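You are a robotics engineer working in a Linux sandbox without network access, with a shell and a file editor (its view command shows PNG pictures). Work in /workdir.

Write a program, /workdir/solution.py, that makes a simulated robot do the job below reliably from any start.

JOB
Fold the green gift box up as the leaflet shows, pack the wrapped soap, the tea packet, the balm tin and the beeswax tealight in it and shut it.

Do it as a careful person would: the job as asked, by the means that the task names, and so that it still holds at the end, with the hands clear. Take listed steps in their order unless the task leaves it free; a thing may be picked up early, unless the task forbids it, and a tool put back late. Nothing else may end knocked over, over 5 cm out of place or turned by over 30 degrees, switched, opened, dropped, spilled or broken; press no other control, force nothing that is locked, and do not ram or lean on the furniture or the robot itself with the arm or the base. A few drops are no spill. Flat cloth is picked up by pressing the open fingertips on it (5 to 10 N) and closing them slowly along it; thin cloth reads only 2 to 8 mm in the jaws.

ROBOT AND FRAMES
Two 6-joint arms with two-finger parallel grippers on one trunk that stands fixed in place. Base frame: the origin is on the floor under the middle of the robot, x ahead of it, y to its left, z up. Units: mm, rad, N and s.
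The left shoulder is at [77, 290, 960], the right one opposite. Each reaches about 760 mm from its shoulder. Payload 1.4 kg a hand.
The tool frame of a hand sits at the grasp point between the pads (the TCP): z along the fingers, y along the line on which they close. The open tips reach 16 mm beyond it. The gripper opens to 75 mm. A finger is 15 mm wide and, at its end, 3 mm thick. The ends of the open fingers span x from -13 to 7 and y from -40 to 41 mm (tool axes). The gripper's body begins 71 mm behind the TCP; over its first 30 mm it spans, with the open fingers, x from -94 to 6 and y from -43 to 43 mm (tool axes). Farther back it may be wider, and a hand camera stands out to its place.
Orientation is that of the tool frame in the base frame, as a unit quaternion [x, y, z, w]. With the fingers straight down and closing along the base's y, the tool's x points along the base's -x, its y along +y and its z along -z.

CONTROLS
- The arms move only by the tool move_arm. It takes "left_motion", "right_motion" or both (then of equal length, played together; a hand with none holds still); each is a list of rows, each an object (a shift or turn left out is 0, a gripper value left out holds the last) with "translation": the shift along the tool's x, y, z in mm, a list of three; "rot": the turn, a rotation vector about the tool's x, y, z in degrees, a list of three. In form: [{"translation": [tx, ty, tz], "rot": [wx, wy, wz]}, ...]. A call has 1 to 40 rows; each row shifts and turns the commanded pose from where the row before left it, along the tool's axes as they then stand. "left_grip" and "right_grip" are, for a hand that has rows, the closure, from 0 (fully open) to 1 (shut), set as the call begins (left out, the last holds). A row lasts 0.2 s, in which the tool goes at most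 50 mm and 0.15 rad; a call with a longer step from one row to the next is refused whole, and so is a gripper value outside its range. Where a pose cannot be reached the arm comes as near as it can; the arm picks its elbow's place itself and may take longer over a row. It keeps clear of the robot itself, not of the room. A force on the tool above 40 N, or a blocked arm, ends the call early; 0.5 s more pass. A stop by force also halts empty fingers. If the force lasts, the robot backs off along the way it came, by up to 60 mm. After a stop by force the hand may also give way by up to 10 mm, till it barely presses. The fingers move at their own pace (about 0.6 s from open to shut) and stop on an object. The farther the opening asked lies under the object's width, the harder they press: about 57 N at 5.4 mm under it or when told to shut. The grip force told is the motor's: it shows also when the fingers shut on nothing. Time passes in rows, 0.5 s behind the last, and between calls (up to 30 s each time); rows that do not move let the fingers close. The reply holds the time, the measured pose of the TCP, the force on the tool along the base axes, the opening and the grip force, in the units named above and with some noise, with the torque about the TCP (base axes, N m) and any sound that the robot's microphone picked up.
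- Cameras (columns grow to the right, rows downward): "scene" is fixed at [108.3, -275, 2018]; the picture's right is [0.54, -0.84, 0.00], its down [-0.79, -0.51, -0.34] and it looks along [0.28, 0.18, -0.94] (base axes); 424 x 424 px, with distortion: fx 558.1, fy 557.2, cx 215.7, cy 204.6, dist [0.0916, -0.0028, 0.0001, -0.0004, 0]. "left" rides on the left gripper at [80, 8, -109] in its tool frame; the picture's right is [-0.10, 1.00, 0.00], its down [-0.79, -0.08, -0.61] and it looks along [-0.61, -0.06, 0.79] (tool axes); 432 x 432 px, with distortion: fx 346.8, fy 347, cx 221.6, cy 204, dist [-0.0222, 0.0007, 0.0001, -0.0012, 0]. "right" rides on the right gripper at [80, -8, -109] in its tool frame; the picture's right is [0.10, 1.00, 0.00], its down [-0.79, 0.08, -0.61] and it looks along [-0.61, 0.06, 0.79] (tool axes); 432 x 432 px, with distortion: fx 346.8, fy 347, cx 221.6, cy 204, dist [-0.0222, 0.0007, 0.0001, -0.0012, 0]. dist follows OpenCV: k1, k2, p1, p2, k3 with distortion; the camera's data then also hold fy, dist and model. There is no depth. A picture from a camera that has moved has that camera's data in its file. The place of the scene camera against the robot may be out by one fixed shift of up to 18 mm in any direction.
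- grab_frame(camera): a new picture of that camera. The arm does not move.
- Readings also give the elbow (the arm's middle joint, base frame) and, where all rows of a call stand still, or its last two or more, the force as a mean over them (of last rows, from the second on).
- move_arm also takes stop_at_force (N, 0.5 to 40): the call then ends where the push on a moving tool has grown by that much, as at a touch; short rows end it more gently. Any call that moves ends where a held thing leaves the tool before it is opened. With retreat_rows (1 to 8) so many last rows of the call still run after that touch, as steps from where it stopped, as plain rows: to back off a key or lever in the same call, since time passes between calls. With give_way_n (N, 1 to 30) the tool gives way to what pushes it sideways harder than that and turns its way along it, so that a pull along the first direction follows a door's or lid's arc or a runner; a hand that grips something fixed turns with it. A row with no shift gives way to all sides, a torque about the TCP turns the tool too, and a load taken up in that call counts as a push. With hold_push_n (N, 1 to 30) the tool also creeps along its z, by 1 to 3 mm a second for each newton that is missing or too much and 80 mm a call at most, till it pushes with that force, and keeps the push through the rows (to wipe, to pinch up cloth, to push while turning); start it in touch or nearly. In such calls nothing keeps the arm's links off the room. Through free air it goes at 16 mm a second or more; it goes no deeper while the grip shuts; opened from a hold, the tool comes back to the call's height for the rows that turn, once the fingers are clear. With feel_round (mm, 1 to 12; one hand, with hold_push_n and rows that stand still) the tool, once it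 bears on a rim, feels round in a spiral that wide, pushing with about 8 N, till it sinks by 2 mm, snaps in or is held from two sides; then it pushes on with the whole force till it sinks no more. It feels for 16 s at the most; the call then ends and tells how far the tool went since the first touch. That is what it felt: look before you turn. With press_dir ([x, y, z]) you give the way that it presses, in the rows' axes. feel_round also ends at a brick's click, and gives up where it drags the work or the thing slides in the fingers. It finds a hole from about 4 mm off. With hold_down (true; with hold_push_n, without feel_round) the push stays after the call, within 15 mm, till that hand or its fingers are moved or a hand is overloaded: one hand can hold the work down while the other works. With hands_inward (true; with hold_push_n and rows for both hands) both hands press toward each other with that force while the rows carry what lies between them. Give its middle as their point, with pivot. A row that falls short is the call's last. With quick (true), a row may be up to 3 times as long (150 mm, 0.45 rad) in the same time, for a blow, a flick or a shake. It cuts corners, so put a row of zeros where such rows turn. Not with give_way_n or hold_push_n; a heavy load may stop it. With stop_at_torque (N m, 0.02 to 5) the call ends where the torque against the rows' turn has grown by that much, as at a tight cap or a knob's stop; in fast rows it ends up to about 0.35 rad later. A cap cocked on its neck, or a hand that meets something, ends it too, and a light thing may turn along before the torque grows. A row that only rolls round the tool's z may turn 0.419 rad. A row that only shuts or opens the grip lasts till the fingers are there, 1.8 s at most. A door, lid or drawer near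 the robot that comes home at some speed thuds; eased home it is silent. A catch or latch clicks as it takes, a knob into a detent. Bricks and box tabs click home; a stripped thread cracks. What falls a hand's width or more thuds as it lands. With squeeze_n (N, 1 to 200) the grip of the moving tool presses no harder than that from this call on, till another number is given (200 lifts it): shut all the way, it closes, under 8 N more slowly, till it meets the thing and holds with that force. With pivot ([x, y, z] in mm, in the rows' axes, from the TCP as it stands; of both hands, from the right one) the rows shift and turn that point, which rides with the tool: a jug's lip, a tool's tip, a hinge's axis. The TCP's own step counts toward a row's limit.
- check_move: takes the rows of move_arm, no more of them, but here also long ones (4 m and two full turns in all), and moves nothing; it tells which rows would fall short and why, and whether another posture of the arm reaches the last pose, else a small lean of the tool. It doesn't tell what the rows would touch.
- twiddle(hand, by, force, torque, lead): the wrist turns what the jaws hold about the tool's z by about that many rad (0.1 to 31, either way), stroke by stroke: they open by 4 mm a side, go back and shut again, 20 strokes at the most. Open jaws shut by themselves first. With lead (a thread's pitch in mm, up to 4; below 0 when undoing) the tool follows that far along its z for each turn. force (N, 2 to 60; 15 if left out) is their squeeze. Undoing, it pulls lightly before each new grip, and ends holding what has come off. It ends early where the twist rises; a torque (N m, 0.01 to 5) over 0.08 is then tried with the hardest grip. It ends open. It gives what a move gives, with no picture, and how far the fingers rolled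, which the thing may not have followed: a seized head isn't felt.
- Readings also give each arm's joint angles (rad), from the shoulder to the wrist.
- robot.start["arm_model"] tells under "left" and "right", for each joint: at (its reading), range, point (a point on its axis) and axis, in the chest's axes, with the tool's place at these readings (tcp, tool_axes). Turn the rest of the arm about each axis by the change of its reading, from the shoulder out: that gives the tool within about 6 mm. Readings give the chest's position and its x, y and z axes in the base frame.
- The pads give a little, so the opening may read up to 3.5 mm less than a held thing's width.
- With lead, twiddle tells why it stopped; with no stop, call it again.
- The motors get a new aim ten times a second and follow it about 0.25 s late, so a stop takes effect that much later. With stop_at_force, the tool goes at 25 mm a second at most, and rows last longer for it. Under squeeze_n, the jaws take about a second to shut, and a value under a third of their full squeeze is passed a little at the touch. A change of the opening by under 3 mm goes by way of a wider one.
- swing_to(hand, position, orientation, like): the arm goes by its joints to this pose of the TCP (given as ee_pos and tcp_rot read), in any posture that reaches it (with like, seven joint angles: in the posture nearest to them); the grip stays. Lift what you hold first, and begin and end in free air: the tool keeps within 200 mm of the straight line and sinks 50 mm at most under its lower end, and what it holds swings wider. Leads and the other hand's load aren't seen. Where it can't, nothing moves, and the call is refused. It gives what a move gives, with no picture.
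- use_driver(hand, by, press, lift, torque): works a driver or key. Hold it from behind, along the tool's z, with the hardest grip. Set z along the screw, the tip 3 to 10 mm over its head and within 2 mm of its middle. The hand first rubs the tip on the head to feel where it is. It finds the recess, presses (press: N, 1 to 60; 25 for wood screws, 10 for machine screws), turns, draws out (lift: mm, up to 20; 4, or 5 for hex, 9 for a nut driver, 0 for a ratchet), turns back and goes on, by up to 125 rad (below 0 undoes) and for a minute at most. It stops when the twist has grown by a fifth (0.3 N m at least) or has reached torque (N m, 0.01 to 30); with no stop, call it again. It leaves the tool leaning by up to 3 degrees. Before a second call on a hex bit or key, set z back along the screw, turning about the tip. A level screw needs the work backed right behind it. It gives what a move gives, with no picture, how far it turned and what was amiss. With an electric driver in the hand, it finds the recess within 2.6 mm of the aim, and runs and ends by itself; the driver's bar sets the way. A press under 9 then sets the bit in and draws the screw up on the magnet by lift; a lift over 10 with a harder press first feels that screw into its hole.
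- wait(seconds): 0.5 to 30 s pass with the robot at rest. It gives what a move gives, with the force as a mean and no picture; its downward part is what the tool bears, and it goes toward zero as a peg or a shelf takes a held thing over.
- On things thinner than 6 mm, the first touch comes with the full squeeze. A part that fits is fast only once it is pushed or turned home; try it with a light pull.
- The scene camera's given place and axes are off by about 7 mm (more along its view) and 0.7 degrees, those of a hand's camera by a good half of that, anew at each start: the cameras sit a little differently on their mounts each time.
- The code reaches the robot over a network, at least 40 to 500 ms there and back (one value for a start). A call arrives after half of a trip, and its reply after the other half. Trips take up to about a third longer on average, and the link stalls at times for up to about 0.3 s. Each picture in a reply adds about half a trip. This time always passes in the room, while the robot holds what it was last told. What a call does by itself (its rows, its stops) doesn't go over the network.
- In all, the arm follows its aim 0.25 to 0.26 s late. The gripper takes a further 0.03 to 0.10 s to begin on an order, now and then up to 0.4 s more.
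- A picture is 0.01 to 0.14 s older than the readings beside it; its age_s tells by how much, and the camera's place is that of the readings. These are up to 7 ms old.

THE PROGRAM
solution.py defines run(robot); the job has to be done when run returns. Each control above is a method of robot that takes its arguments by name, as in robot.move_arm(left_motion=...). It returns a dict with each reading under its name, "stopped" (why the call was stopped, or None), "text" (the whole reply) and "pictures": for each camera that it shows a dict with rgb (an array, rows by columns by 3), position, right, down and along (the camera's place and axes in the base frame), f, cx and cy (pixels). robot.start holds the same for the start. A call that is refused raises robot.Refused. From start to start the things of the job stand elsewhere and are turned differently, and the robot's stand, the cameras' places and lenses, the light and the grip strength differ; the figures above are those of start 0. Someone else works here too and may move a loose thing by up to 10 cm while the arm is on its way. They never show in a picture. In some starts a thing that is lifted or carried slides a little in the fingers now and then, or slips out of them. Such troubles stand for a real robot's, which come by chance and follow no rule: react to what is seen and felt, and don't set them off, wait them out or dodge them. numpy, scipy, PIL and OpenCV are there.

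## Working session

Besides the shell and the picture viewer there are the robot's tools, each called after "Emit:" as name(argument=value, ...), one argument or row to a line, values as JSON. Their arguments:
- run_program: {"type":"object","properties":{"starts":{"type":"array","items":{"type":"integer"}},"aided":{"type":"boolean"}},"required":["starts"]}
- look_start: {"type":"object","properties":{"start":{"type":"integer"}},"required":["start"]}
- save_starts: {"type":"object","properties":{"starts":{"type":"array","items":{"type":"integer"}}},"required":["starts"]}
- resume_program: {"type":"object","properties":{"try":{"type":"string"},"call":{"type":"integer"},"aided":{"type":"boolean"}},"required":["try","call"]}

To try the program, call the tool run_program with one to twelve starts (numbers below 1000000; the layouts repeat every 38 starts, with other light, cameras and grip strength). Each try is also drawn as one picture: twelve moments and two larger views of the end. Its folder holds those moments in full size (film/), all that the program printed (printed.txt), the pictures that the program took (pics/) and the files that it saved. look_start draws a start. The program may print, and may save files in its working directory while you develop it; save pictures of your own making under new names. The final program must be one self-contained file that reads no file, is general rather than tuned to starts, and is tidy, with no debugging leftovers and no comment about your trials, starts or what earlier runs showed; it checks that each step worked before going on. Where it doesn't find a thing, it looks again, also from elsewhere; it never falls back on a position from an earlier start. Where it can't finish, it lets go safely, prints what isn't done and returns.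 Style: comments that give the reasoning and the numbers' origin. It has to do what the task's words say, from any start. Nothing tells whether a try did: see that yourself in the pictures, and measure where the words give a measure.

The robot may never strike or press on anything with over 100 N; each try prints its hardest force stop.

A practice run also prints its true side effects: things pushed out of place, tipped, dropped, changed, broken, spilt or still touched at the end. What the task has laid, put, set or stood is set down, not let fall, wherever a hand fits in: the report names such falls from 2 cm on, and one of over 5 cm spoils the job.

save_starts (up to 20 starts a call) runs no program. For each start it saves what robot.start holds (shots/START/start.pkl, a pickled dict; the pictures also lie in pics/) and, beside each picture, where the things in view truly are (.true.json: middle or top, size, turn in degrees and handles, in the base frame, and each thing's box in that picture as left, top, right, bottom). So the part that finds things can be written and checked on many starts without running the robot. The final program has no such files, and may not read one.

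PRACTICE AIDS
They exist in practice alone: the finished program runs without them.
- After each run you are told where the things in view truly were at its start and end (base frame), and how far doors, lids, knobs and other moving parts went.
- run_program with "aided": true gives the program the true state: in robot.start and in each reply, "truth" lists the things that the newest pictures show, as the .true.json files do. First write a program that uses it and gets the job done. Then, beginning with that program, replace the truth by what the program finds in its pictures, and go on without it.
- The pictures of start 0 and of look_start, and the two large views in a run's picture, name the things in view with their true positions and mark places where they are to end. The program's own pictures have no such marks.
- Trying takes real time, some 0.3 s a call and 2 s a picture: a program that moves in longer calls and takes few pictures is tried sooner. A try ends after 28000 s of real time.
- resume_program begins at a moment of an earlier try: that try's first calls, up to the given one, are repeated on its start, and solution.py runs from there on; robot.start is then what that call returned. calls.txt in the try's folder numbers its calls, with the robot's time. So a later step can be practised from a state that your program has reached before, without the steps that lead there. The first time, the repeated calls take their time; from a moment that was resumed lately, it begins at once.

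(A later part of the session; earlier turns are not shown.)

```bash
cd /workdir; cat src/f_rig.py src/g_look.py
```

```text
# ---------------------------------------------------------------- moving

JAWS = 75.0  # the gripper's widest opening
ROOM_FRAME = Box(ZERO, 0)


def pointing_down(lean, toward=0, roll=0):
    """Tool axes with the fingers down, and then swung out by lean toward a heading."""
    return spin(toward) @ turn(EY * (180 - lean) * DEG) @ spin(roll)


HOME = {hand: Pose([290, 330 * SIDE[hand], 960], pointing_down(5), ZERO) for hand in HANDS}
ASIDE = {hand: Pose([240, 520 * SIDE[hand], 1000], pointing_down(5), ZERO) for hand in HANDS}  # lets the other arm reach across


def from_stand(points):
    """Distance to the robot's stand, which fills x < 165, |y| < 420, z < 860, and to the shoulders' posts on it."""
    x, y, z = points[..., 0], np.abs(points[..., 1]), points[..., 2]
    return np.minimum(np.linalg.norm(np.maximum([x - 165, y - 420, z - 860], 0), axis=0),
                      np.linalg.norm([x - 65, y - 300, np.maximum(z - 1000, 0)], axis=0) - 50)


def gift_gaps(balls, gift):
    return (gift.distance(balls[..., :3]) - balls[..., 3] - 3).min(-1)


class Rig:
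    """The robot, and what is known of the things before it."""

    def __init__(self, robot):
        self.robot, self.reply = robot, robot.start
        self.arms = {hand: Arm(hand, robot.start) for hand in HANDS}
        self.cameras = {hand: Camera(self.arms[hand], robot.start['pictures'][hand]) for hand in HANDS}
        self.room, self.box, self.gifts = Room(), None, {}
        self.tried = Counter()  # how often each step, and each way of doing one, has been tried
        self.expected = {}  # the angles that the step at hand should leave
        self.clicks = 0  # how many have been heard

    def read(self, reply):
        self.reply = reply
        self.clicks += str(reply.get('heard')).count('click')
        for arm in self.arms.values():
            arm.read(reply)

    def run(self, targets, openings=None, **options):
        """Play joint targets on one arm or both; the shorter list waits at its end."""
        count, hitches = max(map(len, targets.values())), 0
        paths = {hand: path + path[-1:] * (count - len(path)) for hand, path in targets.items()}
        grips = {hand + '_grip': 1 - width / JAWS for hand, width in (openings or {}).items()}
        for hand in openings or {}:
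            self.arms[hand].pinching = False
        while any(paths.values()):
            idle = {hand: np.r_[arm.aim, arm.lead] for hand, arm in self.arms.items() if hand not in paths and arm.lead.any()}
            rows = {hand + '_motion': self.arms[hand].rows(path[:40]) for hand, path in paths.items()}
            try:
                self.read(self.robot.move_arm(**rows, **grips, **options))
            except self.robot.Refused as refusal:
                self.recover_commands(paths)
                raise Trouble(refusal) from None
            stop = self.reply['stopped']
            grips = grips if stop else {}
            hitch = re.search(r'row (\d+)', stop) if stop else re.search(r'out of reach.*?row (\d+)', self.reply['text'])
            done = min(int(hitch[1]), 40, max(map(len, paths.values()))) - 1 if hitch else 0 if stop else 40
            paths = {hand: path[done:] for hand, path in paths.items()}
            hitches += bool(stop or hitch)
            if stop:
                for arm in self.arms.values():
                    arm.forget_command(arm.trim * ('blocked' not in stop))
                if hitches > 2 or not self.is_harmless(stop, paths):
                    raise Stopped(stop.split(';')[0])
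                # A stop takes the push off both hands; build it up again, and go on.
                paths.update({hand: [target] * len(next(iter(paths.values()))) for hand, target in idle.items()})
                paths = {hand: [path[0] * np.repeat([1, share], 6) for share in (0, 0.3, 0.6, 0.85)] + path
                         for hand, path in paths.items()}
            elif hitch:
                self.recover_commands(paths)
                if hitches > 2:
                    raise CutShort('the robot cut a move short')

    def is_harmless(self, stop, paths):
        """Whether a stop came of a tap on the table, of stiff card at the goal, or of card passing between open jaws."""
        if 'held thing' in stop:
            return not any(arm.pinching for arm in self.arms.values())
        return all(np.linalg.norm(forward(hand, path[0][:6])[0] - self.arms[hand].read_p) < 14 for hand, path in paths.items())

    def recover_commands(self, hands):
        """Rows that were cut short leave the command unknown; a swing to where the hand is sets it anew."""
        for hand in hands:
            self.arms[hand].forget_command(self.arms[hand].trim)
            try:
                self.read(self.robot.swing_to(hand=hand, position=self.reply[hand + '_ee_pos'],
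                                              orientation=self.reply[hand + '_tcp_rot'],
                                              like=self.reply[hand + '_joint angles']))
            except self.robot.Refused:
                pass

    def snap(self, hand):
        picture = self.robot.grab_frame(camera=hand)['pictures'][hand]
        view = View(self.cameras[hand], picture, self.arms[OTHER[hand]].balls_now())
        view.mask(self.gifts.values())
        return view

    def clearance(self, balls, gifts, cloud=None):
        """Room to spare (mm) between an arm and all but the other arm, for one set of balls or an array of sets.

        The stand and the mapped things are given 12 mm. Table and box count only when the box's cloud is given.
        """
        balls = np.delete(balls, np.s_[UPPER:UPPER + 5], -2)
        centres, radii = balls[..., :3], balls[..., 3]
        gaps = np.minimum(from_stand(centres), self.room.distance(centres)) - 12
        gaps[..., MOTOR] = np.minimum(gaps[..., MOTOR], centres[..., MOTOR, 2] - TABLE - 55)  # above the box's walls
        if cloud is not None:
            gaps = np.min([gaps, centres[..., 2] - TABLE - 3, cloud.query(centres, distance_upper_bound=90)[0] - 2], 0)
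        return np.min([(gaps - radii).min(-1)] + [gift_gaps(balls, gift) for gift in gifts], 0)

    def route(self, hand, goal, opening, other=None):
        """Targets that take a hand to a pose through free air, and its balls along them.

        If the other arm's balls are given, the way leads round those too.
        """
        arm = self.arms[hand]
        cloud = self.box and cKDTree(self.box.cloud())
        start, end, home = arm.aim, arm.target(goal)[:6], arm.target(HOME[hand])[:6]

        def raised(q, lift, drawn_in=0):
            p, tool = arm.true(q)[:2]
            for back in drawn_in + np.array([0, 30, 60, 100, -50]):
                above, slack = arm.solve(p + EZ * lift + unit((arm.origin - p) * [1, 1, 0]) * back, tool)[:2]
                if slack > 0.08:
                    return above
            return q

        def balls_at(q):
            p, tool, points, _ = arm.true(q)
            return np.vstack([arm.balls(p, tool, points, opening), np.c_[p + arm.load @ tool.T, [2] * len(arm.load)]])

        detours = [(30,), (70,), (140,), (220,), (50, 100), (110, 180)]
        best = (-np.inf,)
        for stops in ([], *([raised(start, *detour), raised(end, *detour)] for detour in detours),
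                      [raised(start, 90), home, raised(end, 90)], [home]):
            corners = [start, *stops, end]
            path = [target for a, b in zip(corners, corners[1:]) for target in arm.joint_line(a, b)]
            joints = [start] + [target[:6] for target in path]
            balls = np.array([balls_at(start)] + [balls_at(q) for a, b in zip(joints, joints[1:]) for q in blend(a, b, 2)])
            gaps = self.clearance(balls, self.gifts.values(), cloud)
            if other is not None:
                gaps = np.minimum(gaps, [ball_gap(own, other) - 12 for own in balls])
            wanted = min(gaps[0], gaps[-1], 18) - 2
            if gaps.min() > best[0] + 2:
                best = gaps.min(), path, balls[::2]
            if gaps.min() >= wanted:
                break
        if best[0] < min(gaps[0], gaps[-1] * (other is None), 0) - 6:
            raise Trouble('no free way for the %s hand' % hand)
        return best[1:]

    def travel(self, goals, openings=None, detour=True):
        """Take one hand or both to poses: at once if they keep clear of each other, else in turn."""
        openings = openings or {}
        widths = {hand: max(arm.opening, openings.get(hand, 0)) for hand, arm in self.arms.items()}
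        now = {hand: arm.balls_now() for hand, arm in self.arms.items()}
        paths, balls = {}, {hand: [now[hand]] for hand in HANDS}

        def go(first):
            for hand in goals:
                self.arms[hand].trim[:] = 0
            self.run({hand: [np.r_[self.arms[hand].aim, np.zeros(6)]] * waits(hand, first) + path
                      for hand, path in paths.items()}, openings)

        def waits(hand, first):
            return len(paths[first]) if first and hand != first else 0

        for hand, goal in goals.items():
            paths[hand], balls[hand] = self.route(hand, goal, widths[hand])
        wanted = max(12, min(30, *(ball_gap(balls['left'][k], balls['right'][k]) - 3 for k in (0, -1))))
        for first in (None, *goals):
            moments = range(sum(map(len, paths.values())) + 1)
            if all(ball_gap(*(balls[hand][np.clip(k - waits(hand, first), 0, len(balls[hand]) - 1)] for hand in HANDS))
                   >= wanted for k in moments):
                return go(first)
        for first in goals:
            try:
                paths[first], there = self.route(first, goals[first], widths[first], now[OTHER[first]])
                for second in goals.keys() - {first}:
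                    paths[second] = self.route(second, goals[second], widths[second], there[-1])[0]
            except Trouble:
                continue
            return go(first)
        dbg('  travel by way of home', detour)  #DBG
        if not detour:
            raise Trouble("the hands are in each other's way")
        self.travel(HOME, detour=False)
        self.travel(goals, openings, detour=False)

    def let_go(self):
        """Ease the fingers open, and draw low hands back the way they point. One that holds the card down goes last."""
        low = [arm for arm in self.arms.values() if arm.where(TIP)[2] < TABLE + 130]
        for arm in sorted(low, key=lambda arm: -arm.opening - arm.where(TIP)[2]):
            hand, pose = Hand(self, arm.hand), arm.pose()
            hand.untrim()
            with suppress(Trouble):  # a stop has taken the strain off as well
                hand.play([pose] * 3)
                # Springy card follows the jaws as they open.
                for _ in range(4 * (arm.opening > 1)):
                    hand.play([pose] * 3, min(arm.opening + 14, JAWS), squeeze_n=200)
                    if self.reply[arm.hand + '_grip_force'] < 0.6 or arm.opening > JAWS - 2:
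                        break
            for way in (unit(EZ - pose.axes[:, 2]), EZ):
                with suppress(Trouble):
                    hand.play([arm.pose().moved(way * 70 * f) for f in blend(0, 1, 6)])
                    break


class Hand:
    """An arm that is given poses, and tells places, in the frame of the thing it works on."""

    def __init__(self, rig, name, frame=ROOM_FRAME):
        self.rig, self.name, self.arm, self.frame = rig, name, rig.arms[name], frame

    def target(self, pose):
        return self.arm.target(pose.within(self.frame))

    def where(self, point):
        return (self.arm.where(point) - self.frame.p) @ self.frame.axes

    def play(self, poses, opening=None, **options):
        play_together({self: poses}, None if opening is None else {self.name: opening}, **options)

    def glide(self, goal, step=12):
        """Go to a pose in a straight line."""
        poses = self.arm.aimed_pose().line_to(goal.within(self.frame), step)
        self.rig.run({self.name: [self.arm.target(pose) for pose in poses]})

    def settle(self, goal, tolerance=1.5, tries=3):
        settle_together({self: goal}, tolerance, tries)

    def pinch(self, pose, force):
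        """Shut the jaws on something with a force (N), and tell how thick it is."""
        self.play([pose] * 7, 0, squeeze_n=force)
        self.arm.pinching = True
        return self.arm.opening

    def sag(self, pose):
        """How far (mm) under a pose the hand sinks if nothing meets its push."""
        target = self.target(pose)
        return forward(self.name, target[:6])[0][2] - forward(self.name, target[:6] + target[6:])[0][2]

    def untrim(self):
        self.arm.trim[:] = 0


def play_together(poses, openings=None, **options):
    targets = {hand.name: [hand.target(pose) for pose in path] for hand, path in poses.items()}
    next(iter(poses)).rig.run(targets, openings, **options)


def settle_together(goals, tolerance, tries):
    """Friction leaves the joints short of their aim; nudge them until the fingertips are within tolerance (mm)."""
    for _ in range(tries):
        moves = {}
        for hand, goal in goals.items():
            twisted = np.linalg.norm(turn_between(hand.arm.pose().axes, hand.frame.axes @ goal.axes)) > 0.015
            miss = hand.where(TIP) - goal.p - goal.axes @ TIP
            # Friction alone shows as up to about 8 N; beyond that the hand rests on something.
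            resting = miss[2] > 0 and hand.arm.force[2] + sum(force[2] for _, force in goal.pushes) > 9
            if not resting and (twisted or np.linalg.norm(miss) > tolerance):
                hand.arm.correct(hand.target(goal))
                moves[hand] = [goal] * 2
        if not moves:
            return
        play_together(moves)

# ---------------------------------------------------------------- looking

def viewpoint(rig, hand, points, opening, distances, dislike, other):
    """The pose from which a hand's camera shows most of some points, with the other arm's balls at `other`.

    dislike gives a cost from the distance, the line of sight and the tool's axes.
    """
    arm, camera = rig.arms[hand], rig.cameras[hand]
    seat, seat_axes = camera.seat()
    sights = [(0, 0)] + list(product(range(0, 360, 30), (15, 30, 45, 55)))
    table = np.array([(distance, toward, 180 - tilt, roll) for distance in distances
                      for toward, tilt in sights for roll in range(0, 360, 20)], float)
    aimed = Rotation.from_euler('ZYZ', table[:, 1:], degrees=True).as_matrix()
    # The fingers fill the picture's lower middle, so the camera aims a little above them.
    axes = aimed @ turn(EX * (-9 if opening else -14) * DEG)
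    eye, tool = points.mean(0) - aimed[..., 2] * table[:, :1], axes @ seat_axes.T
    p = eye - tool @ seat
    _, slack, joints, _ = arm.solve(p, tool)
    keep = slack > 0.1
    table, aimed, axes, eye, tool, p, slack, joints = (a[keep] for a in (table, aimed, axes, eye, tool, p, slack, joints))
    balls = arm.balls(p, tool, joints, opening)
    margin = np.minimum(rig.clearance(balls, rig.gifts.values(), rig.box and cKDTree(rig.box.cloud())) - 20, (slack - 0.1) * 120)
    pixels = camera.pixels((points - eye[:, None]) @ axes)
    seen = camera.within(pixels)
    columns, rows = (pixels * seen[..., None]).astype(int).transpose(2, 0, 1)
    seen &= camera.hand_mask(opening)[rows, columns] == 0
    value = 40 * seen.mean(1) + np.minimum(margin, 10) - dislike(table[:, 0], aimed[..., 2], tool)
    best = (-np.inf, None)
    for k in np.argsort(-value):
        if value[k] <= best[0]:
            break
        if margin[k] > 0 and ball_gap(balls[k], other) > 45:
            rays, offsets = unit(points - eye[k]), other[:, :3] - eye[k]
            aside = (offsets ** 2).sum(1) - np.maximum(rays @ offsets.T, 0) ** 2
            hidden = seen[k] & (aside < (other[:, 3] + 20) ** 2).any(1)
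            best = max(best, (value[k] - 40 * hidden.mean(), k))
    if best[1] is None:
        return None, None
    return Pose(p[best[1]], tool[best[1]], ZERO), balls[best[1]]


def tilt_of(sight):
    return np.arccos(np.clip(-sight[..., 2], -1, 1)) / DEG


def look(rig, points, distances, tilt, stereo=True):
    """Take a picture with each hand of its points, from about that tilt, both at once. The fingers are shut."""
    goals, sights = {}, []
    balls = {hand: rig.arms[hand].balls_at(rig.arms[hand].target(HOME[hand])[:6], 0) for hand in HANDS}
    for hand in points:
        def dislike(distance, sight, tool):
            # Each hand keeps to its own side, and two lines of sight tell most when 50 degrees apart.
            cost = 0.04 * (distance - distances[0]) + 0.25 * np.abs(tilt_of(sight) - tilt) + 12 * np.maximum(SIDE[hand] * sight[:, 1] + 0.2, 0)
            return cost + sum(0.25 * np.maximum(50 - np.arccos(np.clip(sight @ before, -1, 1)) / DEG, 0) for before in sights)

        pose, there = viewpoint(rig, hand, points[hand], 0, distances, dislike, balls[OTHER[hand]])
        if pose:
            goals[hand], balls[hand] = pose, there
            sights += [unit(points[hand].mean(0) - pose.p - pose.axes @ rig.cameras[hand].seat()[0])] * stereo
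    with suppress(CutShort):  # a picture from nearby does as well
        rig.travel({**HOME, **goals}, dict.fromkeys(goals, 0))
    return [rig.snap(hand) for hand in goals]


def patch(x, y, half):
    """Points over a square of the table."""
    return table_grid((x - half, y - half), (x + half + 1, y + half + 1), half / 3).reshape(-1, 3)


def survey(rig, shift):
    """Pictures of all the table that the arms can reach, in overlapping squares."""
    views = []
    for left, right in (((400, 380), (380, -380)), ((480, 500), (480, -250)), ((600, 330), (580, -330)),
                        ((580, 130), (380, -130)), ((380, 130), (580, -130))):
        squares = {'left': patch(*left, 140) + shift, 'right': patch(*right, 140) + shift}
        views += look(rig, squares, (450, 520), 10, stereo=False)
    return views


def calibration_views(rig, hand):
    """Six pictures of the blank with the fingers open, from postures as unlike as may be."""
    rig.travel({OTHER[hand]: HOME[OTHER[hand]]})
    outline, views = rig.box.corners(), []
    for y, nearest in ((60, 420), (-40, 320), (170, 320), (60, 330), (0, 280), (130, 280)):
        def dislike(distance, sight, tool):
            alike = [np.arccos(np.clip(((tool * view.tool).sum((1, 2)) - 1) / 2, -1, 1)) / DEG for view in views]
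            return 0.08 * (distance - nearest) + 0.4 * np.maximum(tilt_of(sight) - 35, 0) - 0.4 * np.min(alike + [0 * distance + 50], 0)

        points = outline[np.abs(rig.box.local(outline)[:, 1] - y) < 190]
        pose, _ = viewpoint(rig, hand, points, JAWS, nearest + np.array([0, 70, 150, 250]), dislike,
                            rig.arms[OTHER[hand]].balls_now())
        if pose:
            with suppress(CutShort):
                rig.travel({hand: pose}, {hand: JAWS})
            views.append(rig.snap(hand))
    return views


def get_bearings(rig):
    """Find the blank, calibrate the arms on it, and map the table and the gifts."""
    spread = np.r_[30, 30, 5, [1] * len(CREASES)]
    for shift in (ZERO, np.array([-50, 60, 0]), np.array([50, -60, 0])):
        wide = survey(rig, shift)
        rig.box, area = search_box(wide, Box([450, -100], 0), 400, range(0, 360, 10), 30)
        dbg('coarse', rig.box.p, rig.box.yaw, int(area))  #DBG
        if area < 40000:  # under half of the blank
            continue
        rig.room.assume(rig.box.p[0] + 140)
        close = {hand: calibration_views(rig, hand) for hand in HANDS[::-1]}
        views = wide + close['right'] + close['left']
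        (box, _, share), = fit_boxes([(rig.box, spread, views)], (40, 40, 30, 30, 20, 15, 10, 6, 4, 3, 3), True)
        for view in views:
            view.mask()
        tips = [tip for own in close.values() if own for tip in fingertips(own)]
        (rig.box, _, share), = fit_boxes([(box, spread, views)], (4, 3, 3), True, tips)
        dbg('calibrated %.2f' % share, len(views), len(tips), 'tips')  #DBG
        if share > 0.65:  # a sound fit has 0.8 to 0.9 of its edges in place
            break
        for arm in rig.arms.values():
            arm.errors = np.zeros(18)
    else:
        raise Trouble('the flat box was not found')
    rig.box = Box(rig.box.p, rig.box.yaw)
    rig.room.find_edges(views)
    for name in GIFT_SHAPES:
        note_gift(rig, name, views)
    rig.room.find_things(views, wide, rig.box, rig.gifts.values())
    missing = [name for name in GIFT_SHAPES if name not in rig.gifts]
    for name in missing:
        seek_gift(rig, name)
    if missing:
        rig.room.find_things(views, wide, rig.box, rig.gifts.values())


def note_gift(rig, name, views, middle=None, reach=0):
    """Search views for a gift, about a place or all over the table, and note where it lies."""
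    low, high = (rig.room.near, rig.room.right), (780, 560)
    if middle is not None:
        low, high = np.maximum(middle[:2] - reach, low), middle[:2] + reach
    gift = find_gift(name, views, low, high, rig.gifts.values(), 0 if middle is None else middle[2] - TABLE)
    gift = dbg_found(name, gift, len(views))  #DBG
    if gift:
        rig.gifts[name] = gift
    return gift


def confirm_gift(rig, hand, gift):
    """Look at a gift from the hand that is over it, and note where it lies."""
    seen = trace_gift(rig.snap(hand), gift, rig.box)
    dbg_traced(gift, seen)  #DBG
    if seen:
        rig.gifts[gift.name] = seen
    return seen


def seek_gift(rig, name, last=None):
    """Look for a gift about where it last was, and then all over the table."""
    rig.gifts.pop(name, None)
    if last is not None:
        for half in (90, 150):
            if note_gift(rig, name, look(rig, dict.fromkeys(HANDS, patch(*last[:2], half)), (330, 400, 470), 10), last, half + 30):
                return
    for shift in ([40, 50, 0], [-60, -40, 0]):
        if note_gift(rig, name, survey(rig, np.array(shift))):
            return
    raise Trouble('the %s was not found' % name)


def check_box(rig):
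    """Look at the box and fit it anew. The creases in rig.expected have been worked, and should have those angles."""
    expected, views = rig.expected, []
    moved = [kin for name in expected for kin in family(name)]
    # A step may have worked, or not at all, or halfway.
    outcomes = [rig.box.bent({name: angle + (rig.box.angles[name] - angle) * f for name, angle in expected.items()})
                for f in (0, 0.5, 1)[:3 if expected else 1]]
    guess = outcomes[0]
    for nearest, tilt in ((330, 35), (440, 20), (380, 45)):
        points = np.vstack([guess.corners()] + [guess.corners([name]) for name in moved] * 3)
        views = views[-2:] + look(rig, dict.fromkeys(HANDS, points), (nearest, nearest + 70, nearest + 150), tilt)
        if not views:
            continue
        box, spread, share = measure_box(views, guess, list(expected))
        for outcome in outcomes:
            if share < 0.65:  # it may have slid, or someone may have moved it by up to 10 cm
                found = search_box(views, outcome, 150, guess.yaw + np.arange(-48, 49, 6), 0)[0]
                box, spread, share = max((box, spread, share), measure_box(views, found, list(expected)), key=lambda fit: fit[2])
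        dbg_box(rig, box, spread, share)  #DBG
        if share > 0.45:
            guess = box
            if share > 0.6 and all(spread[3 + CREASES.index(name)] < 3 for name in expected if name != 'top'):
                break
    if share <= 0.45:
        raise Trouble('the box does not look as it should')
    rig.box, rig.expected = box, {}


def confirm_box(rig, hand):
    """Just before touching the box, see that it is still there, and take this arm's own word for where."""
    spread = np.r_[3, 3, 1, [2] * len(CREASES)]
    view = rig.snap(hand)
    (box, left, share), = fit_boxes([(rig.box, spread, [view])], (14, 8, 5, 4))
    dbg('  confirm %.2f' % share, rig.box.local(box.p), '%.1f' % (box.yaw - rig.box.yaw), len(view.edges(box, 4)[0]))  #DBG
    if share < 0.3 and len(view.edges(box, 4)[0]) > 25:
        raise Trouble('the box has been moved')
    rig.box = Box(box.p, box.yaw, rig.box.angles)
```

```bash
cd /workdir; cat src/h_plan.py; sed -n 1,270p src/i_fold.py
```

```text
# ---------------------------------------------------------------- choosing how to do a step

AMPLE = 15.0  # mm of clearance beyond which more is no better
# A plan's score is the worth of its tightest clearance, less its costs. Above GOOD
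# only the safety margins are touched; under WORST the hands would meet something.
GOOD, WORST = -9.0, -22.0
Plan = namedtuple('Plan', 'score hand way other_way balls')
NO_PLAN = Plan(-40.0, None, None, None, None)


def worth(margin):
    """What a clearance counts for; eating into the safety margins counts three times."""
    return np.minimum(margin, AMPLE) + 2 * np.minimum(margin, 0)


class Part:
    """One hand's part in a step: the ways to do it, each with a cost and key poses in the box's frame.

    The hand is to keep clear of the cloud, and to be able to press down with `need` (N).
    """

    def __init__(self, ways, costs, keys, opening, cloud, need=None, shortlist=40):
        self.ways, self.costs, self.opening, self.shortlist = ways, np.array(costs), opening, shortlist
        self.p, self.axes = (np.array([[getattr(pose, field) for pose in row] for row in keys]) for field in ('p', 'axes'))
        self.need = None if need is None else np.broadcast_to(need, len(ways))
        balls = np.vstack([hand_balls('left', opening)[~ENDS], hand_balls('right', opening)[8]])
        centres = balls[:, :3] @ np.swapaxes(self.axes, -1, -2) + self.p[..., None, :]
        gaps = np.minimum(centres[..., 2] - 3, cKDTree(cloud).query(centres, distance_upper_bound=52)[0] - 2)
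        self.margins = (gaps - balls[:, 3]).min((1, 2))

    def reach(self, rig, hand, boxes, ways):
        """Poses, joints, margins and costs of some ways with the box at these places, as far as the arm alone tells."""
        p = np.concatenate([box.p + self.p[ways] @ box.axes.T for box in boxes], 1)
        axes = np.concatenate([box.axes @ self.axes[ways] for box in boxes], 1)
        _, slack, points, joint_axes = rig.arms[hand].solve(p, axes)
        margins, costs = np.minimum(self.margins[ways], (slack.min(1) - 0.08) * 120), self.costs[ways]
        if self.need is not None:
            tips = p + axes @ TIP
            margins = np.minimum(margins, rig.room.inside(tips).min(1) - 5)
            costs = costs + 40 * np.maximum(0, 1 - strongest_press(tips, points, joint_axes).min(1) / self.need[ways])
        return p, axes, points, margins, costs

    def rate(self, rig, hand, boxes, gifts):
        """The most promising ways, with their margins, costs and balls."""
        ways = np.nonzero(self.margins > -8)[0]
        p, axes, points, margins, costs = self.reach(rig, hand, boxes, ways)
        best = np.argsort(costs - worth(margins))
        best = best[margins[best] > -8][:self.shortlist]
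        balls = rig.arms[hand].balls(p[best], axes[best], points[best], self.opening)
        margins = np.minimum(margins[best], rig.clearance(balls, gifts).min(1))
        if self.need is not None:  # a pressing hand's command lies lower, and nearer the stand
            sunk = balls[..., :MOTOR + 1, :] - [10, 0, 40, 0]
            margins = np.minimum(margins, (from_stand(sunk[..., :3]) - sunk[..., 3] - 12).min((1, 2)))
        return [self.ways[k] for k in ways[best]], margins, costs[best], balls


def low_corner(axes):
    """x of that corner of a fingertip which meets a level surface first."""
    return -5 * np.clip(axes[2, 0] / 0.1, -1, 1)


# How a holding hand may lean, toward which heading, and rolled by how much.
STANCES = list(product((10, 18, 25, 32, 40, 48), range(0, 360, 30), (0, 45, -45, 90, -90)))
STANCE_AXES = [pointing_down(*stance) for stance in STANCES]


def holding(spots, cloud, shortlist=300):
    """The part of a hand that presses the card down, on one of some spots given as (need, x, y, z)."""
    ways = [(spot[1:], k) for spot in spots for k in range(len(STANCES))]
    needs = np.repeat([spot[0] for spot in spots], len(STANCES))
    costs = 0.05 * np.array([STANCES[k][0] for _, k in ways]) + 40 * np.maximum(0, 1 - Hold.FORCE / needs)
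    keys = [[Pose((x, y, z + lift), STANCE_AXES[k]) for lift in (0, 50)] for (x, y, z), k in ways]
    return Part(ways, costs, keys, 0, cloud, np.minimum(needs, Hold.FORCE), shortlist)


class Hold(Hand):
    """A hand that presses the card on the table with its shut fingertips."""

    FORCE = 20.0

    def __init__(self, rig, name, way):
        super().__init__(rig, name, rig.box)
        self.spot, self.axes, self.force = np.array(way[0], float), STANCE_AXES[way[1]], self.FORCE
        self.corner = np.array([low_corner(self.axes), 0, 16])

    def pose(self, height, share=0):
        return Pose(self.spot + EZ * height, self.axes, self.corner, -EZ * self.force * share)

    def landing(self):
        return [self.pose(height) for height in (38, 26, 16, 10, 6, 3, 0, -2)]

    def press(self):
        poses = self.landing()
        while True:
            try:
                return self.play(poses + [self.pose(0, share) for share in blend(0, 1, 5)])
            except Stopped:  # the arm counts as blocked a little sooner in some postures
                poses, self.force = [], 0.8 * self.force
                if self.force < 10:
                    raise

    def release(self):
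        self.play([self.pose(0, share) for share in (0.6, 0.3, 0)] + [self.pose(height) for height in (10, 30, 50)])


class Step:
    """Something done to the box by a working hand, mostly with the other one's help.

    A step is laid out in the box's own frame, so it can be tried for size wherever the box may stand.
    """

    help = None  # the other hand's part
    # Key poses of the helper and of the worker that must clear each other, and how far the former is sunk.
    meetings = ((0, slice(None), 0), (0, slice(None), 40), (1, 0, 0))
    footing = ()  # places that must have the table under them

    def __init__(self, box, name):
        self.box, self.name, self.label = Box(ZERO, 0, box.angles), name, (type(self).__name__, name)

    def mismatch(self, way, other_ways):
        """Cost of combining a way with each of the helper's."""
        return 0

    def stands(self, rig, box):
        return all(rig.room.inside(box.at(*point)) > 0 for point in self.footing)

    def plan(self, rig, boxes, gifts, floor=NO_PLAN.score):
        """The best pair of ways above a floor, with the box at these places. Ways tried before count less."""
        best = NO_PLAN._replace(score=floor)
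        for hand in HANDS * self.stands(rig, boxes[0]):
            ways, margins, costs, balls = self.work.rate(rig, hand, boxes, gifts)
            costs = costs + [5 * rig.tried[self.label, hand, way] for way in ways]
            helper = None
            for k in np.argsort(costs - worth(margins)):
                if worth(margins[k]) - costs[k] <= best.score:
                    break
                if not self.help:
                    best = Plan(worth(margins[k]) - costs[k], hand, ways[k], None, balls[k])
                    break
                helper = helper or self.help.rate(rig, OTHER[hand], boxes, gifts)
                other_ways, other_margins, other_costs, other_balls = helper
                if not other_ways:
                    break
                cost = costs[k] + other_costs + self.mismatch(ways[k], other_ways)
                margin = np.minimum(other_margins, margins[k])
                order = np.argsort(cost - worth(margin))
                for some in np.split(order, range(20, len(order), 20)):
                    if worth(margin[some[0]]) - cost[some[0]] <= best.score:
                        break
                    # The robot judges arms by their commands, and a pressing hand's lies some 40 mm lower.
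                    gaps = [self.gaps(other_balls[some, theirs] - [0, 0, sunk, 0], balls[k, own]) - 12
                            for theirs, own, sunk in self.meetings]
                    scores = worth(np.minimum(margin[some], np.min(gaps, 0))) - cost[some]
                    if scores.max() > best.score:
                        j = some[scores.argmax()]
                        best = Plan(scores.max(), hand, ways[k], other_ways[j], np.vstack([balls[k], other_balls[j]]))
        return best if best.hand else NO_PLAN

    @staticmethod
    def gaps(sets, balls):
        """Gap between some balls and each of several sets. Neighbours overlap, so the outermost will do."""
        sets, balls = sets[..., OUTERMOST, :], balls[..., OUTERMOST, :].reshape(-1, 4)
        nearest = (cdist(sets[..., :3].reshape(-1, 3), balls[:, :3]) - balls[:, 3]).min(1)
        return (nearest.reshape(len(sets), -1) - sets[..., 3]).min(1)

    def take_up(self, rig, plan, hover, opening):
        """Bring the hands over their places, look once more, and have the helper hold the card down."""
        other = OTHER[plan.hand]
        waiting = Hold(rig, other, plan.other_way).pose(50).within(rig.box) if self.help else ASIDE[other]
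        rig.travel({plan.hand: hover.within(rig.box), other: waiting}, {plan.hand: opening, other: 0})
        confirm_box(rig, plan.hand)
        hold = self.help and Hold(rig, other, plan.other_way)
        if hold:
            hold.press()
        return Hand(rig, plan.hand, rig.box), hold

# ---------------------------------------------------------------- folding

# A crease that has been bent to an angle springs back to 0.62 of what lay beyond 13 degrees.
# So each panel is folded well past the upright, and then stands by itself.
def rest_angle(bent_to):
    return 0.62 * (bent_to - 13)


# For each kind of panel: its length from the crease, the moment at which that
# crease yields (N mm), and where along the crease a hand may work.
FOLDS = {'side': (49.6, 170, (0, -35, 35)), 'wing': (42, 150, (0, -15, 15)), 'flap': (41.5, 200, (0, -35, 35)),
         'top': (55.3, 220, (0,)), 'front': (50.5, 230, (0,))}
FLIPS = (1, -1)  # the two ways round that the hand can be


def straddle(out, flip, lean, tilt):
    """Fingers down and closing along `out`; lean turns the tool about that line, tilt lifts the outer finger."""
    upright = np.column_stack([cross(EZ, flip * out), flip * out, -EZ])
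    return turn(cross(out, EZ) * tilt * DEG) @ turn(out * lean * DEG) @ upright


def hold_spots(box, name):
    """Where the card can be held down while a panel is worked, as (need, x, y, z).

    The need (N) keeps the box from sliding, at a friction of 0.5, and from lifting behind the finger.
    """
    if name.startswith('wing'):
        spots = [(18, -32 * PANELS[name][2][0], y) for y in (140, 165, 195, 225)]
    elif name == 'flap':
        spots = [(16, x, y) for x in (-35, 0, 35) for y in (130, 150, 170)]
    elif name.startswith('side'):
        spots = [(18, x, y) for x in (-45, 0, 45) for y in (-50, 0, 50)] + [(23, 0, 95), (23, 0, -95)]
    elif name == 'top':
        spots = [(15, 0, 0), (15, 0, 25), (18, 0, 95), (20, 0, 140)]
    elif name == 'front':
        spots = [(15, x, y) for x in (-35, 0, 35) for y in (-10, 5, 20)]
    elif name == 'inner':
        spots = [(14, 0, 30), (18, 0, 95), (19, 0, 110)]
    elif name == 'back':
        spots = [(1100 / (69 + y), x, y) for x in (-20, 0, 20) for y in (-20, -5, 10)]
    elif is_locked(box):
        return [(10, x, -65, 53) for x in (-50, 0, 50)] + [(10, x, -20, CARD) for x in (-40, 40)]
    else:
        spots = [(10, 0, y) for y in (10, 95, -95, 170, 220)]
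    return [(*spot, CARD) for spot in spots if lies_flat(box, spot[2])]


def lies_flat(box, y):
    """Whether the card's middle strip lies on the table at y."""
    return all(box.angles[name] < 6 for name, beyond in (('front', y < -69), ('back', y > 69), ('lid', y > 118)) if beyond)


class PanelStep(Step):
    """A step that turns a panel about a crease that lies on the table."""

    def __init__(self, box, name):
        super().__init__(box, name)
        self.length, self.moment, self.spots = FOLDS[name.rstrip('+-')]
        self.crease, self.out, self.along = self.box.crease(name)
        self.start = self.box.bend(name)

    def axes_and_corner(self, flip, lean, tilt):
        return straddle(self.out, flip, lean, tilt), low_corner(straddle(self.out, flip, lean, 0))


class Lever(PanelStep):
    """Lever a flat panel up with one hand: one fingertip pins the card, the other grips the panel's edge and rises."""

    def __init__(self, box, name):
        super().__init__(box, name)
        self.opening, play = (75, 4.5) if self.length > 45 else (70, 6.5)
        self.pin = self.crease * [1, 1, 0] - self.out * (self.opening + 1.5 - self.length * cos(self.start) - play)
        self.result = {name: 17}
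        self.footing = [self.pin]
        # The hand's tilt in each stroke. Two take a panel far enough for a fingertip to fit under it.
        self.tops = (22, 28)
        ways = list(product(self.spots, FLIPS, (0, 15, -15, 25, -25, 35, -35)))
        keys = [[self.pose(way, 0), self.pose(way, self.tops[-1], opening=62), self.pose(way, 0, 50)] for way in ways]
        self.work = Part(ways, [0.1 * abs(lean) + 0.05 * abs(spot) for spot, _, lean in ways], keys, 70,
                         self.box.cloud([name]), need=24)

    def pose(self, way, tilt, height=0, force=0, opening=None):
        spot, flip, lean = way
        axes, corner = self.axes_and_corner(flip, lean, tilt)
        point = [corner, -flip * ((opening or self.opening) / 2 + 1.5), 16]
        return Pose(self.pin + self.along * spot + EZ * (CARD + height), axes, point, -EZ * force)

    def perform(self, rig, plan):
        way = plan.way
        level = -np.arcsin(CARD / self.opening) / DEG - 0.3  # both tips down: one on the card, one on the table
        hand, _ = self.take_up(rig, plan, self.pose(way, level, 50), self.opening)
        hand.glide(self.pose(way, level, 8))
        hand.settle(self.pose(way, level, 6))
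        state = (level, 24, self.opening)  # tilt, force, opening
        hand.play([self.pose(way, level, height) for height in (4, 2, 0, -2, -3)]
                  + [self.pose(way, level, 0, 24 * share) for share in (0.25, 0.5, 0.75, 1, 1)])

        def rock(tilt, force=24, opening=None, grip=None, pace=3, **options):
            nonlocal state
            goal = (tilt, force, opening or hand.arm.opening)
            steps = blend(state, goal, int(max(3, abs(tilt - state[0]) / pace)))
            hand.play([self.pose(way, tilt, 0, force, opening) for tilt, force, opening in steps], grip, **options)
            state = goal
            dbg_at(rig, 'rock %.0f op %.1f pin %s' % (tilt, hand.arm.opening, hand.where(self.pose(way, 0, opening=hand.arm.opening).point) - self.pose(way, 0).place), self.name)  #DBG

        # Take the weight off the outer finger, or friction keeps it from closing.
        for _ in range(4):
            pin = self.pose(way, level).point + [0, way[1] * 1.5, 0]
            lever = hand.arm.where(ZERO) - hand.arm.where(pin)
            if (hand.arm.torque + cross(lever, hand.arm.force) / 1000) @ rig.box.axes @ self.along < 0.6:
                break
            level += 0.5
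            rock(level)
        for stroke, top in enumerate(self.tops, 1):
            rock(level, opening=hand.arm.opening - 6, grip=0, squeeze_n=13)
            rock(level)
            rock(top)
            slipped = hand.arm.opening < self.length - 6
            state = (top, 24, hand.arm.opening)
            rock(top, opening=self.opening, grip=self.opening, squeeze_n=200)
            if slipped or stroke == len(self.tops):
                break
            rock(level, 20, pace=4)
            crept = hand.where(self.pose(way, level).point) - self.pose(way, level).place
            self.pin = self.pin + 0.7 * crept * [1, 1, 0]
        hand.play([self.pose(way, top, 0, 24 * share) for share in (0.6, 0.3, 0)]
                  + [self.pose(way, top, height) for height in (10, 30, 50, 70)])


class Overfold(PanelStep):
    """Push a panel up and over with the shut fingertips, while the other hand holds the card down."""

    def __init__(self, box, name, end):
        super().__init__(box, name)
        self.end, self.flat = end, self.start < 7
        self.depth = min(11 if self.start < 45 else 17, self.length * sin(self.start) - 1)  # of the fingertips below the panel's edge
        self.before = self.tip(self.start, self.depth) + [14, 1]
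        kin = ['front', 'top', 'inner', 'tab+', 'tab-'] if name in ('top', 'front') else [name]
        self.result = {name: rest_angle(end)}
        if name == 'top':
            self.result = {'front': box.angles['front'], 'top': rest_angle(end)}
        elif name == 'front':
            self.result['top'] = 72
        elif name.startswith('side'):  # its ears catch on the base as it goes over
            self.result.update({ear + name[-1]: box.angles[ear + name[-1]] or -15 for ear in ('front ear', 'back ear')})
        if self.start < 20:
            self.footing = [self.crease + self.out * (self.length + 20) + self.along * spot for spot in self.spots]
        angles = [self.start, max(self.start, 60), min(100, end), end]
        ways = list(product(self.spots, FLIPS, (0, 15, -15, 30, -30), (-10, -3, 4, 10) if self.flat else (-20, -10, -3, 6)))
        places = [self.before + [0, 50], self.before] + [self.tip(angle, self.depth) for angle in angles[1:]]
        # Fingertips that lean in over a flat panel tend to ride up its edge.
        costs = [0.04 * abs(spot) + 0.1 * abs(lean) + 0.2 * abs(tilt + 5) + 6 * (self.flat and tilt < -3) for spot, _, lean, tilt in ways]
        self.work = Part(ways, costs, [[self.pose(way, place) for place in places] for way in ways], 0, self.box.cloud(kin), shortlist=60)
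        self.help = holding(hold_spots(box, name), np.vstack([self.box.bent({name: angle}).cloud() for angle in angles]))

    def tip(self, angle, depth):
        """Where the fingertips are, out from the crease and above it, with the panel at an angle."""
        if angle <= 90:
            return np.array([self.length * cos(angle) + 1, self.length * sin(angle) - depth])
        return (self.length - max(11, depth - (angle - 90) / 8)) * np.array([cos(angle - 2.5), sin(angle - 2.5)])

    def pose(self, way, place, force=ZERO):
        spot, flip, lean, tilt = way
        axes, corner = self.axes_and_corner(flip, lean, tilt)
        return Pose(self.crease + self.along * spot + self.out * place[0] + EZ * place[1], axes, [corner, -2 * flip, 16], force)

    def slant(self, way, spots):
        """How far the line from a hold to the panel's edge runs askew."""
        line = self.crease + self.along * way[0] + self.out * self.length - spots
        return line @ self.along / (line @ self.out)

    def mismatch(self, way, other_ways):
        # The box swivels about a hold that is out of line with the push.
        return 60 * np.maximum(0, np.abs(self.slant(way, np.array([spot for spot, _ in other_ways]))) - 0.12)

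    def perform(self, rig, plan):
        way, start, depth = plan.way, self.start, self.depth
        lift = self.moment / self.length
        outward = self.out + self.along * self.slant(way, np.array(plan.other_way[0]))

        def radial(angle):
            return outward * cos(angle) + EZ * sin(angle)

        hand, hold = self.take_up(rig, plan, self.pose(way, self.before + [0, 50]), 0)
        hand.glide(self.pose(way, self.before + [0, 4]))
        hand.settle(self.pose(way, self.before + [0, 3]), 2.5)
        if self.flat:
            if not any(self.raise_edge(hand, way, radial) for _ in range(3)):
                raise Trouble('the fingers slip off the edge of the ' + self.name)
            start, depth = 13, self.length * sin(13) - 1

        def along_panel(angle):
            """While the panel is low, only a push toward its crease keeps the fingertips under it."""
            return 4.5 * np.clip((85 - angle) / 45, 0, 1)

        def push(angle):
            # The crease is a spring until it is back where it was bent to before.
            force = radial(angle + 90) * lift * min(1, (angle - start) / (0.6 * start + 10)) - radial(angle) * along_panel(angle)
            return self.pose(way, self.tip(angle, depth), force)

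        hand.glide(self.pose(way, self.tip(start, depth)), 5)
        poses = [self.pose(way, self.tip(start, depth), -self.out * along_panel(start) * share) for share in (0.3, 0.7, 1, 1)]
        angle = start
        for goal in sorted({min(goal, self.end) for goal in (65, 100, 130, 180) if goal > start}):
            hand.play(poses + [push(a) for a in blend(angle, goal, int((goal - angle) / 7) + 1)])
            angle, poses = goal, []
            if angle > 70:
                hand.settle(push(angle), *((1.5, 3) if angle == self.end else (4, 1)))
            dbg_at(rig, 'push %d %s' % (angle, hand.where(push(angle).point) - push(angle).place), self.name)  #DBG
        # Follow the panel back as it springs, so that it does not flick the box about.
        hand.untrim()
        rest = self.tip(angle - 70, depth)
        hand.play([self.pose(way, self.tip(angle - back, depth), radial(angle - back + 90) * lift * max(0, 1 - back / 50))
                   for back in range(5, 70, 10)] + [self.pose(way, rest + step) for step in ([10, 8], [18, 25], [24, 45])])
        hold.release()

    def raise_edge(self, hand, way, radial):
        """Press on a flat panel's edge, and take it up by friction until it stays open enough to get under."""
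        length, top = self.length, 62 if self.name == 'top' else 40
        lift = self.moment / length
        squeeze = max(6.5, lift / 0.7 + 1)  # the pads hold on card at a friction of about 0.8

        def tip():
            offset = hand.where(self.pose(way, ZERO).point) - self.crease
            return np.array([offset @ self.out, offset[2]])

        def lifting(angle, share=1):
            force = radial(angle + 90) * lift * min(1, angle / (top - 15)) - radial(angle) * (squeeze + 0.5 * (angle < 8))
            return self.pose(way, self.tip(angle, 1.5) + felt, force * share)

        # The fingertip slides in along the table, so part of the push goes into friction at first.
        approach = ((8, 0.15), (5, 0.4), (2, 0.6), (1, 0.8), (1, 1), (1, 1), (1, 1))
        hand.play([self.pose(way, [length + 10, z]) for z in (1, -1, -3)]
                  + [self.pose(way, [length + gap, -1.5], -EZ * 3 - radial(0) * (squeeze + 0.5) * share) for gap, share in approach])
        felt = np.array([np.clip(tip()[0] - length - 1, -5, 3), 0])  # where the edge truly is
        for angles in ((0, 3, 6, 10, 14, 18, 22, 22), [*range(26, top + 1, 4), top]):
            hand.play([lifting(angle) for angle in angles])
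            angle = angles[-1]
            # Without the edge to stop it, the push carries the fingertip 15 mm and more toward the crease.
            held = np.linalg.norm(tip() - felt) > length - 8
            dbg_at(hand.rig, 'edge %.1f lifted %s %s' % (felt[0], tip() - felt, held), 'front', 'top', 'inner', self.name)  #DBG
            if not held:
                break
        edge = self.tip(angle, 1.5)
        away = self.pose(way, edge + [22, 3])
        hand.play([lifting(angle, share) for share in (0.6, 0.3, 0)]
                  + [self.pose(way, edge + [10, 3]), away] + away.line_to(self.pose(way, [length + 12, 3]), 10))
        hand.settle(self.pose(way, [length + 12, 2]), 2)
        return held


class FoldEar(Step):
    """Pinch an ear of a standing side from above, and swing it in about its upright crease."""

    def __init__(self, box, name, end):
        super().__init__(box, name)
        self.side, self.start, self.end = PANELS[name][0], box.angles[name], end
        self.result = {self.side: box.angles[self.side], name: rest_angle(end - 3)}
        angles = np.linspace(self.start, end, 6)
        ways = list(product(FLIPS, (0, 12, 24, 36, -12, -24), (-45, -10, 10, 25)))
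        keys = [[self.pose(way, self.start, 50), *(self.pose(way, angle) for angle in angles), self.pose(way, 85, 50)] for way in ways]
        # Jaws that come down askew of the ear are apt to land on it.
        costs = [0.1 * abs(lean) + np.interp(ahead - self.start, (0, 35, 70), (0, 3, 18)) for _, lean, ahead in ways]
        self.work = Part(ways, costs, keys, 20, self.box.cloud([name]))
        self.help = holding(hold_spots(box, name), np.vstack([self.box.bent({name: angle}).cloud() for angle in angles]))

    def pose(self, way, angle, back=0):
        """lean is within the ear's plane; to spare the wrist's range, the hand may begin turned ahead of the ear."""
        flip, lean, ahead = way
```

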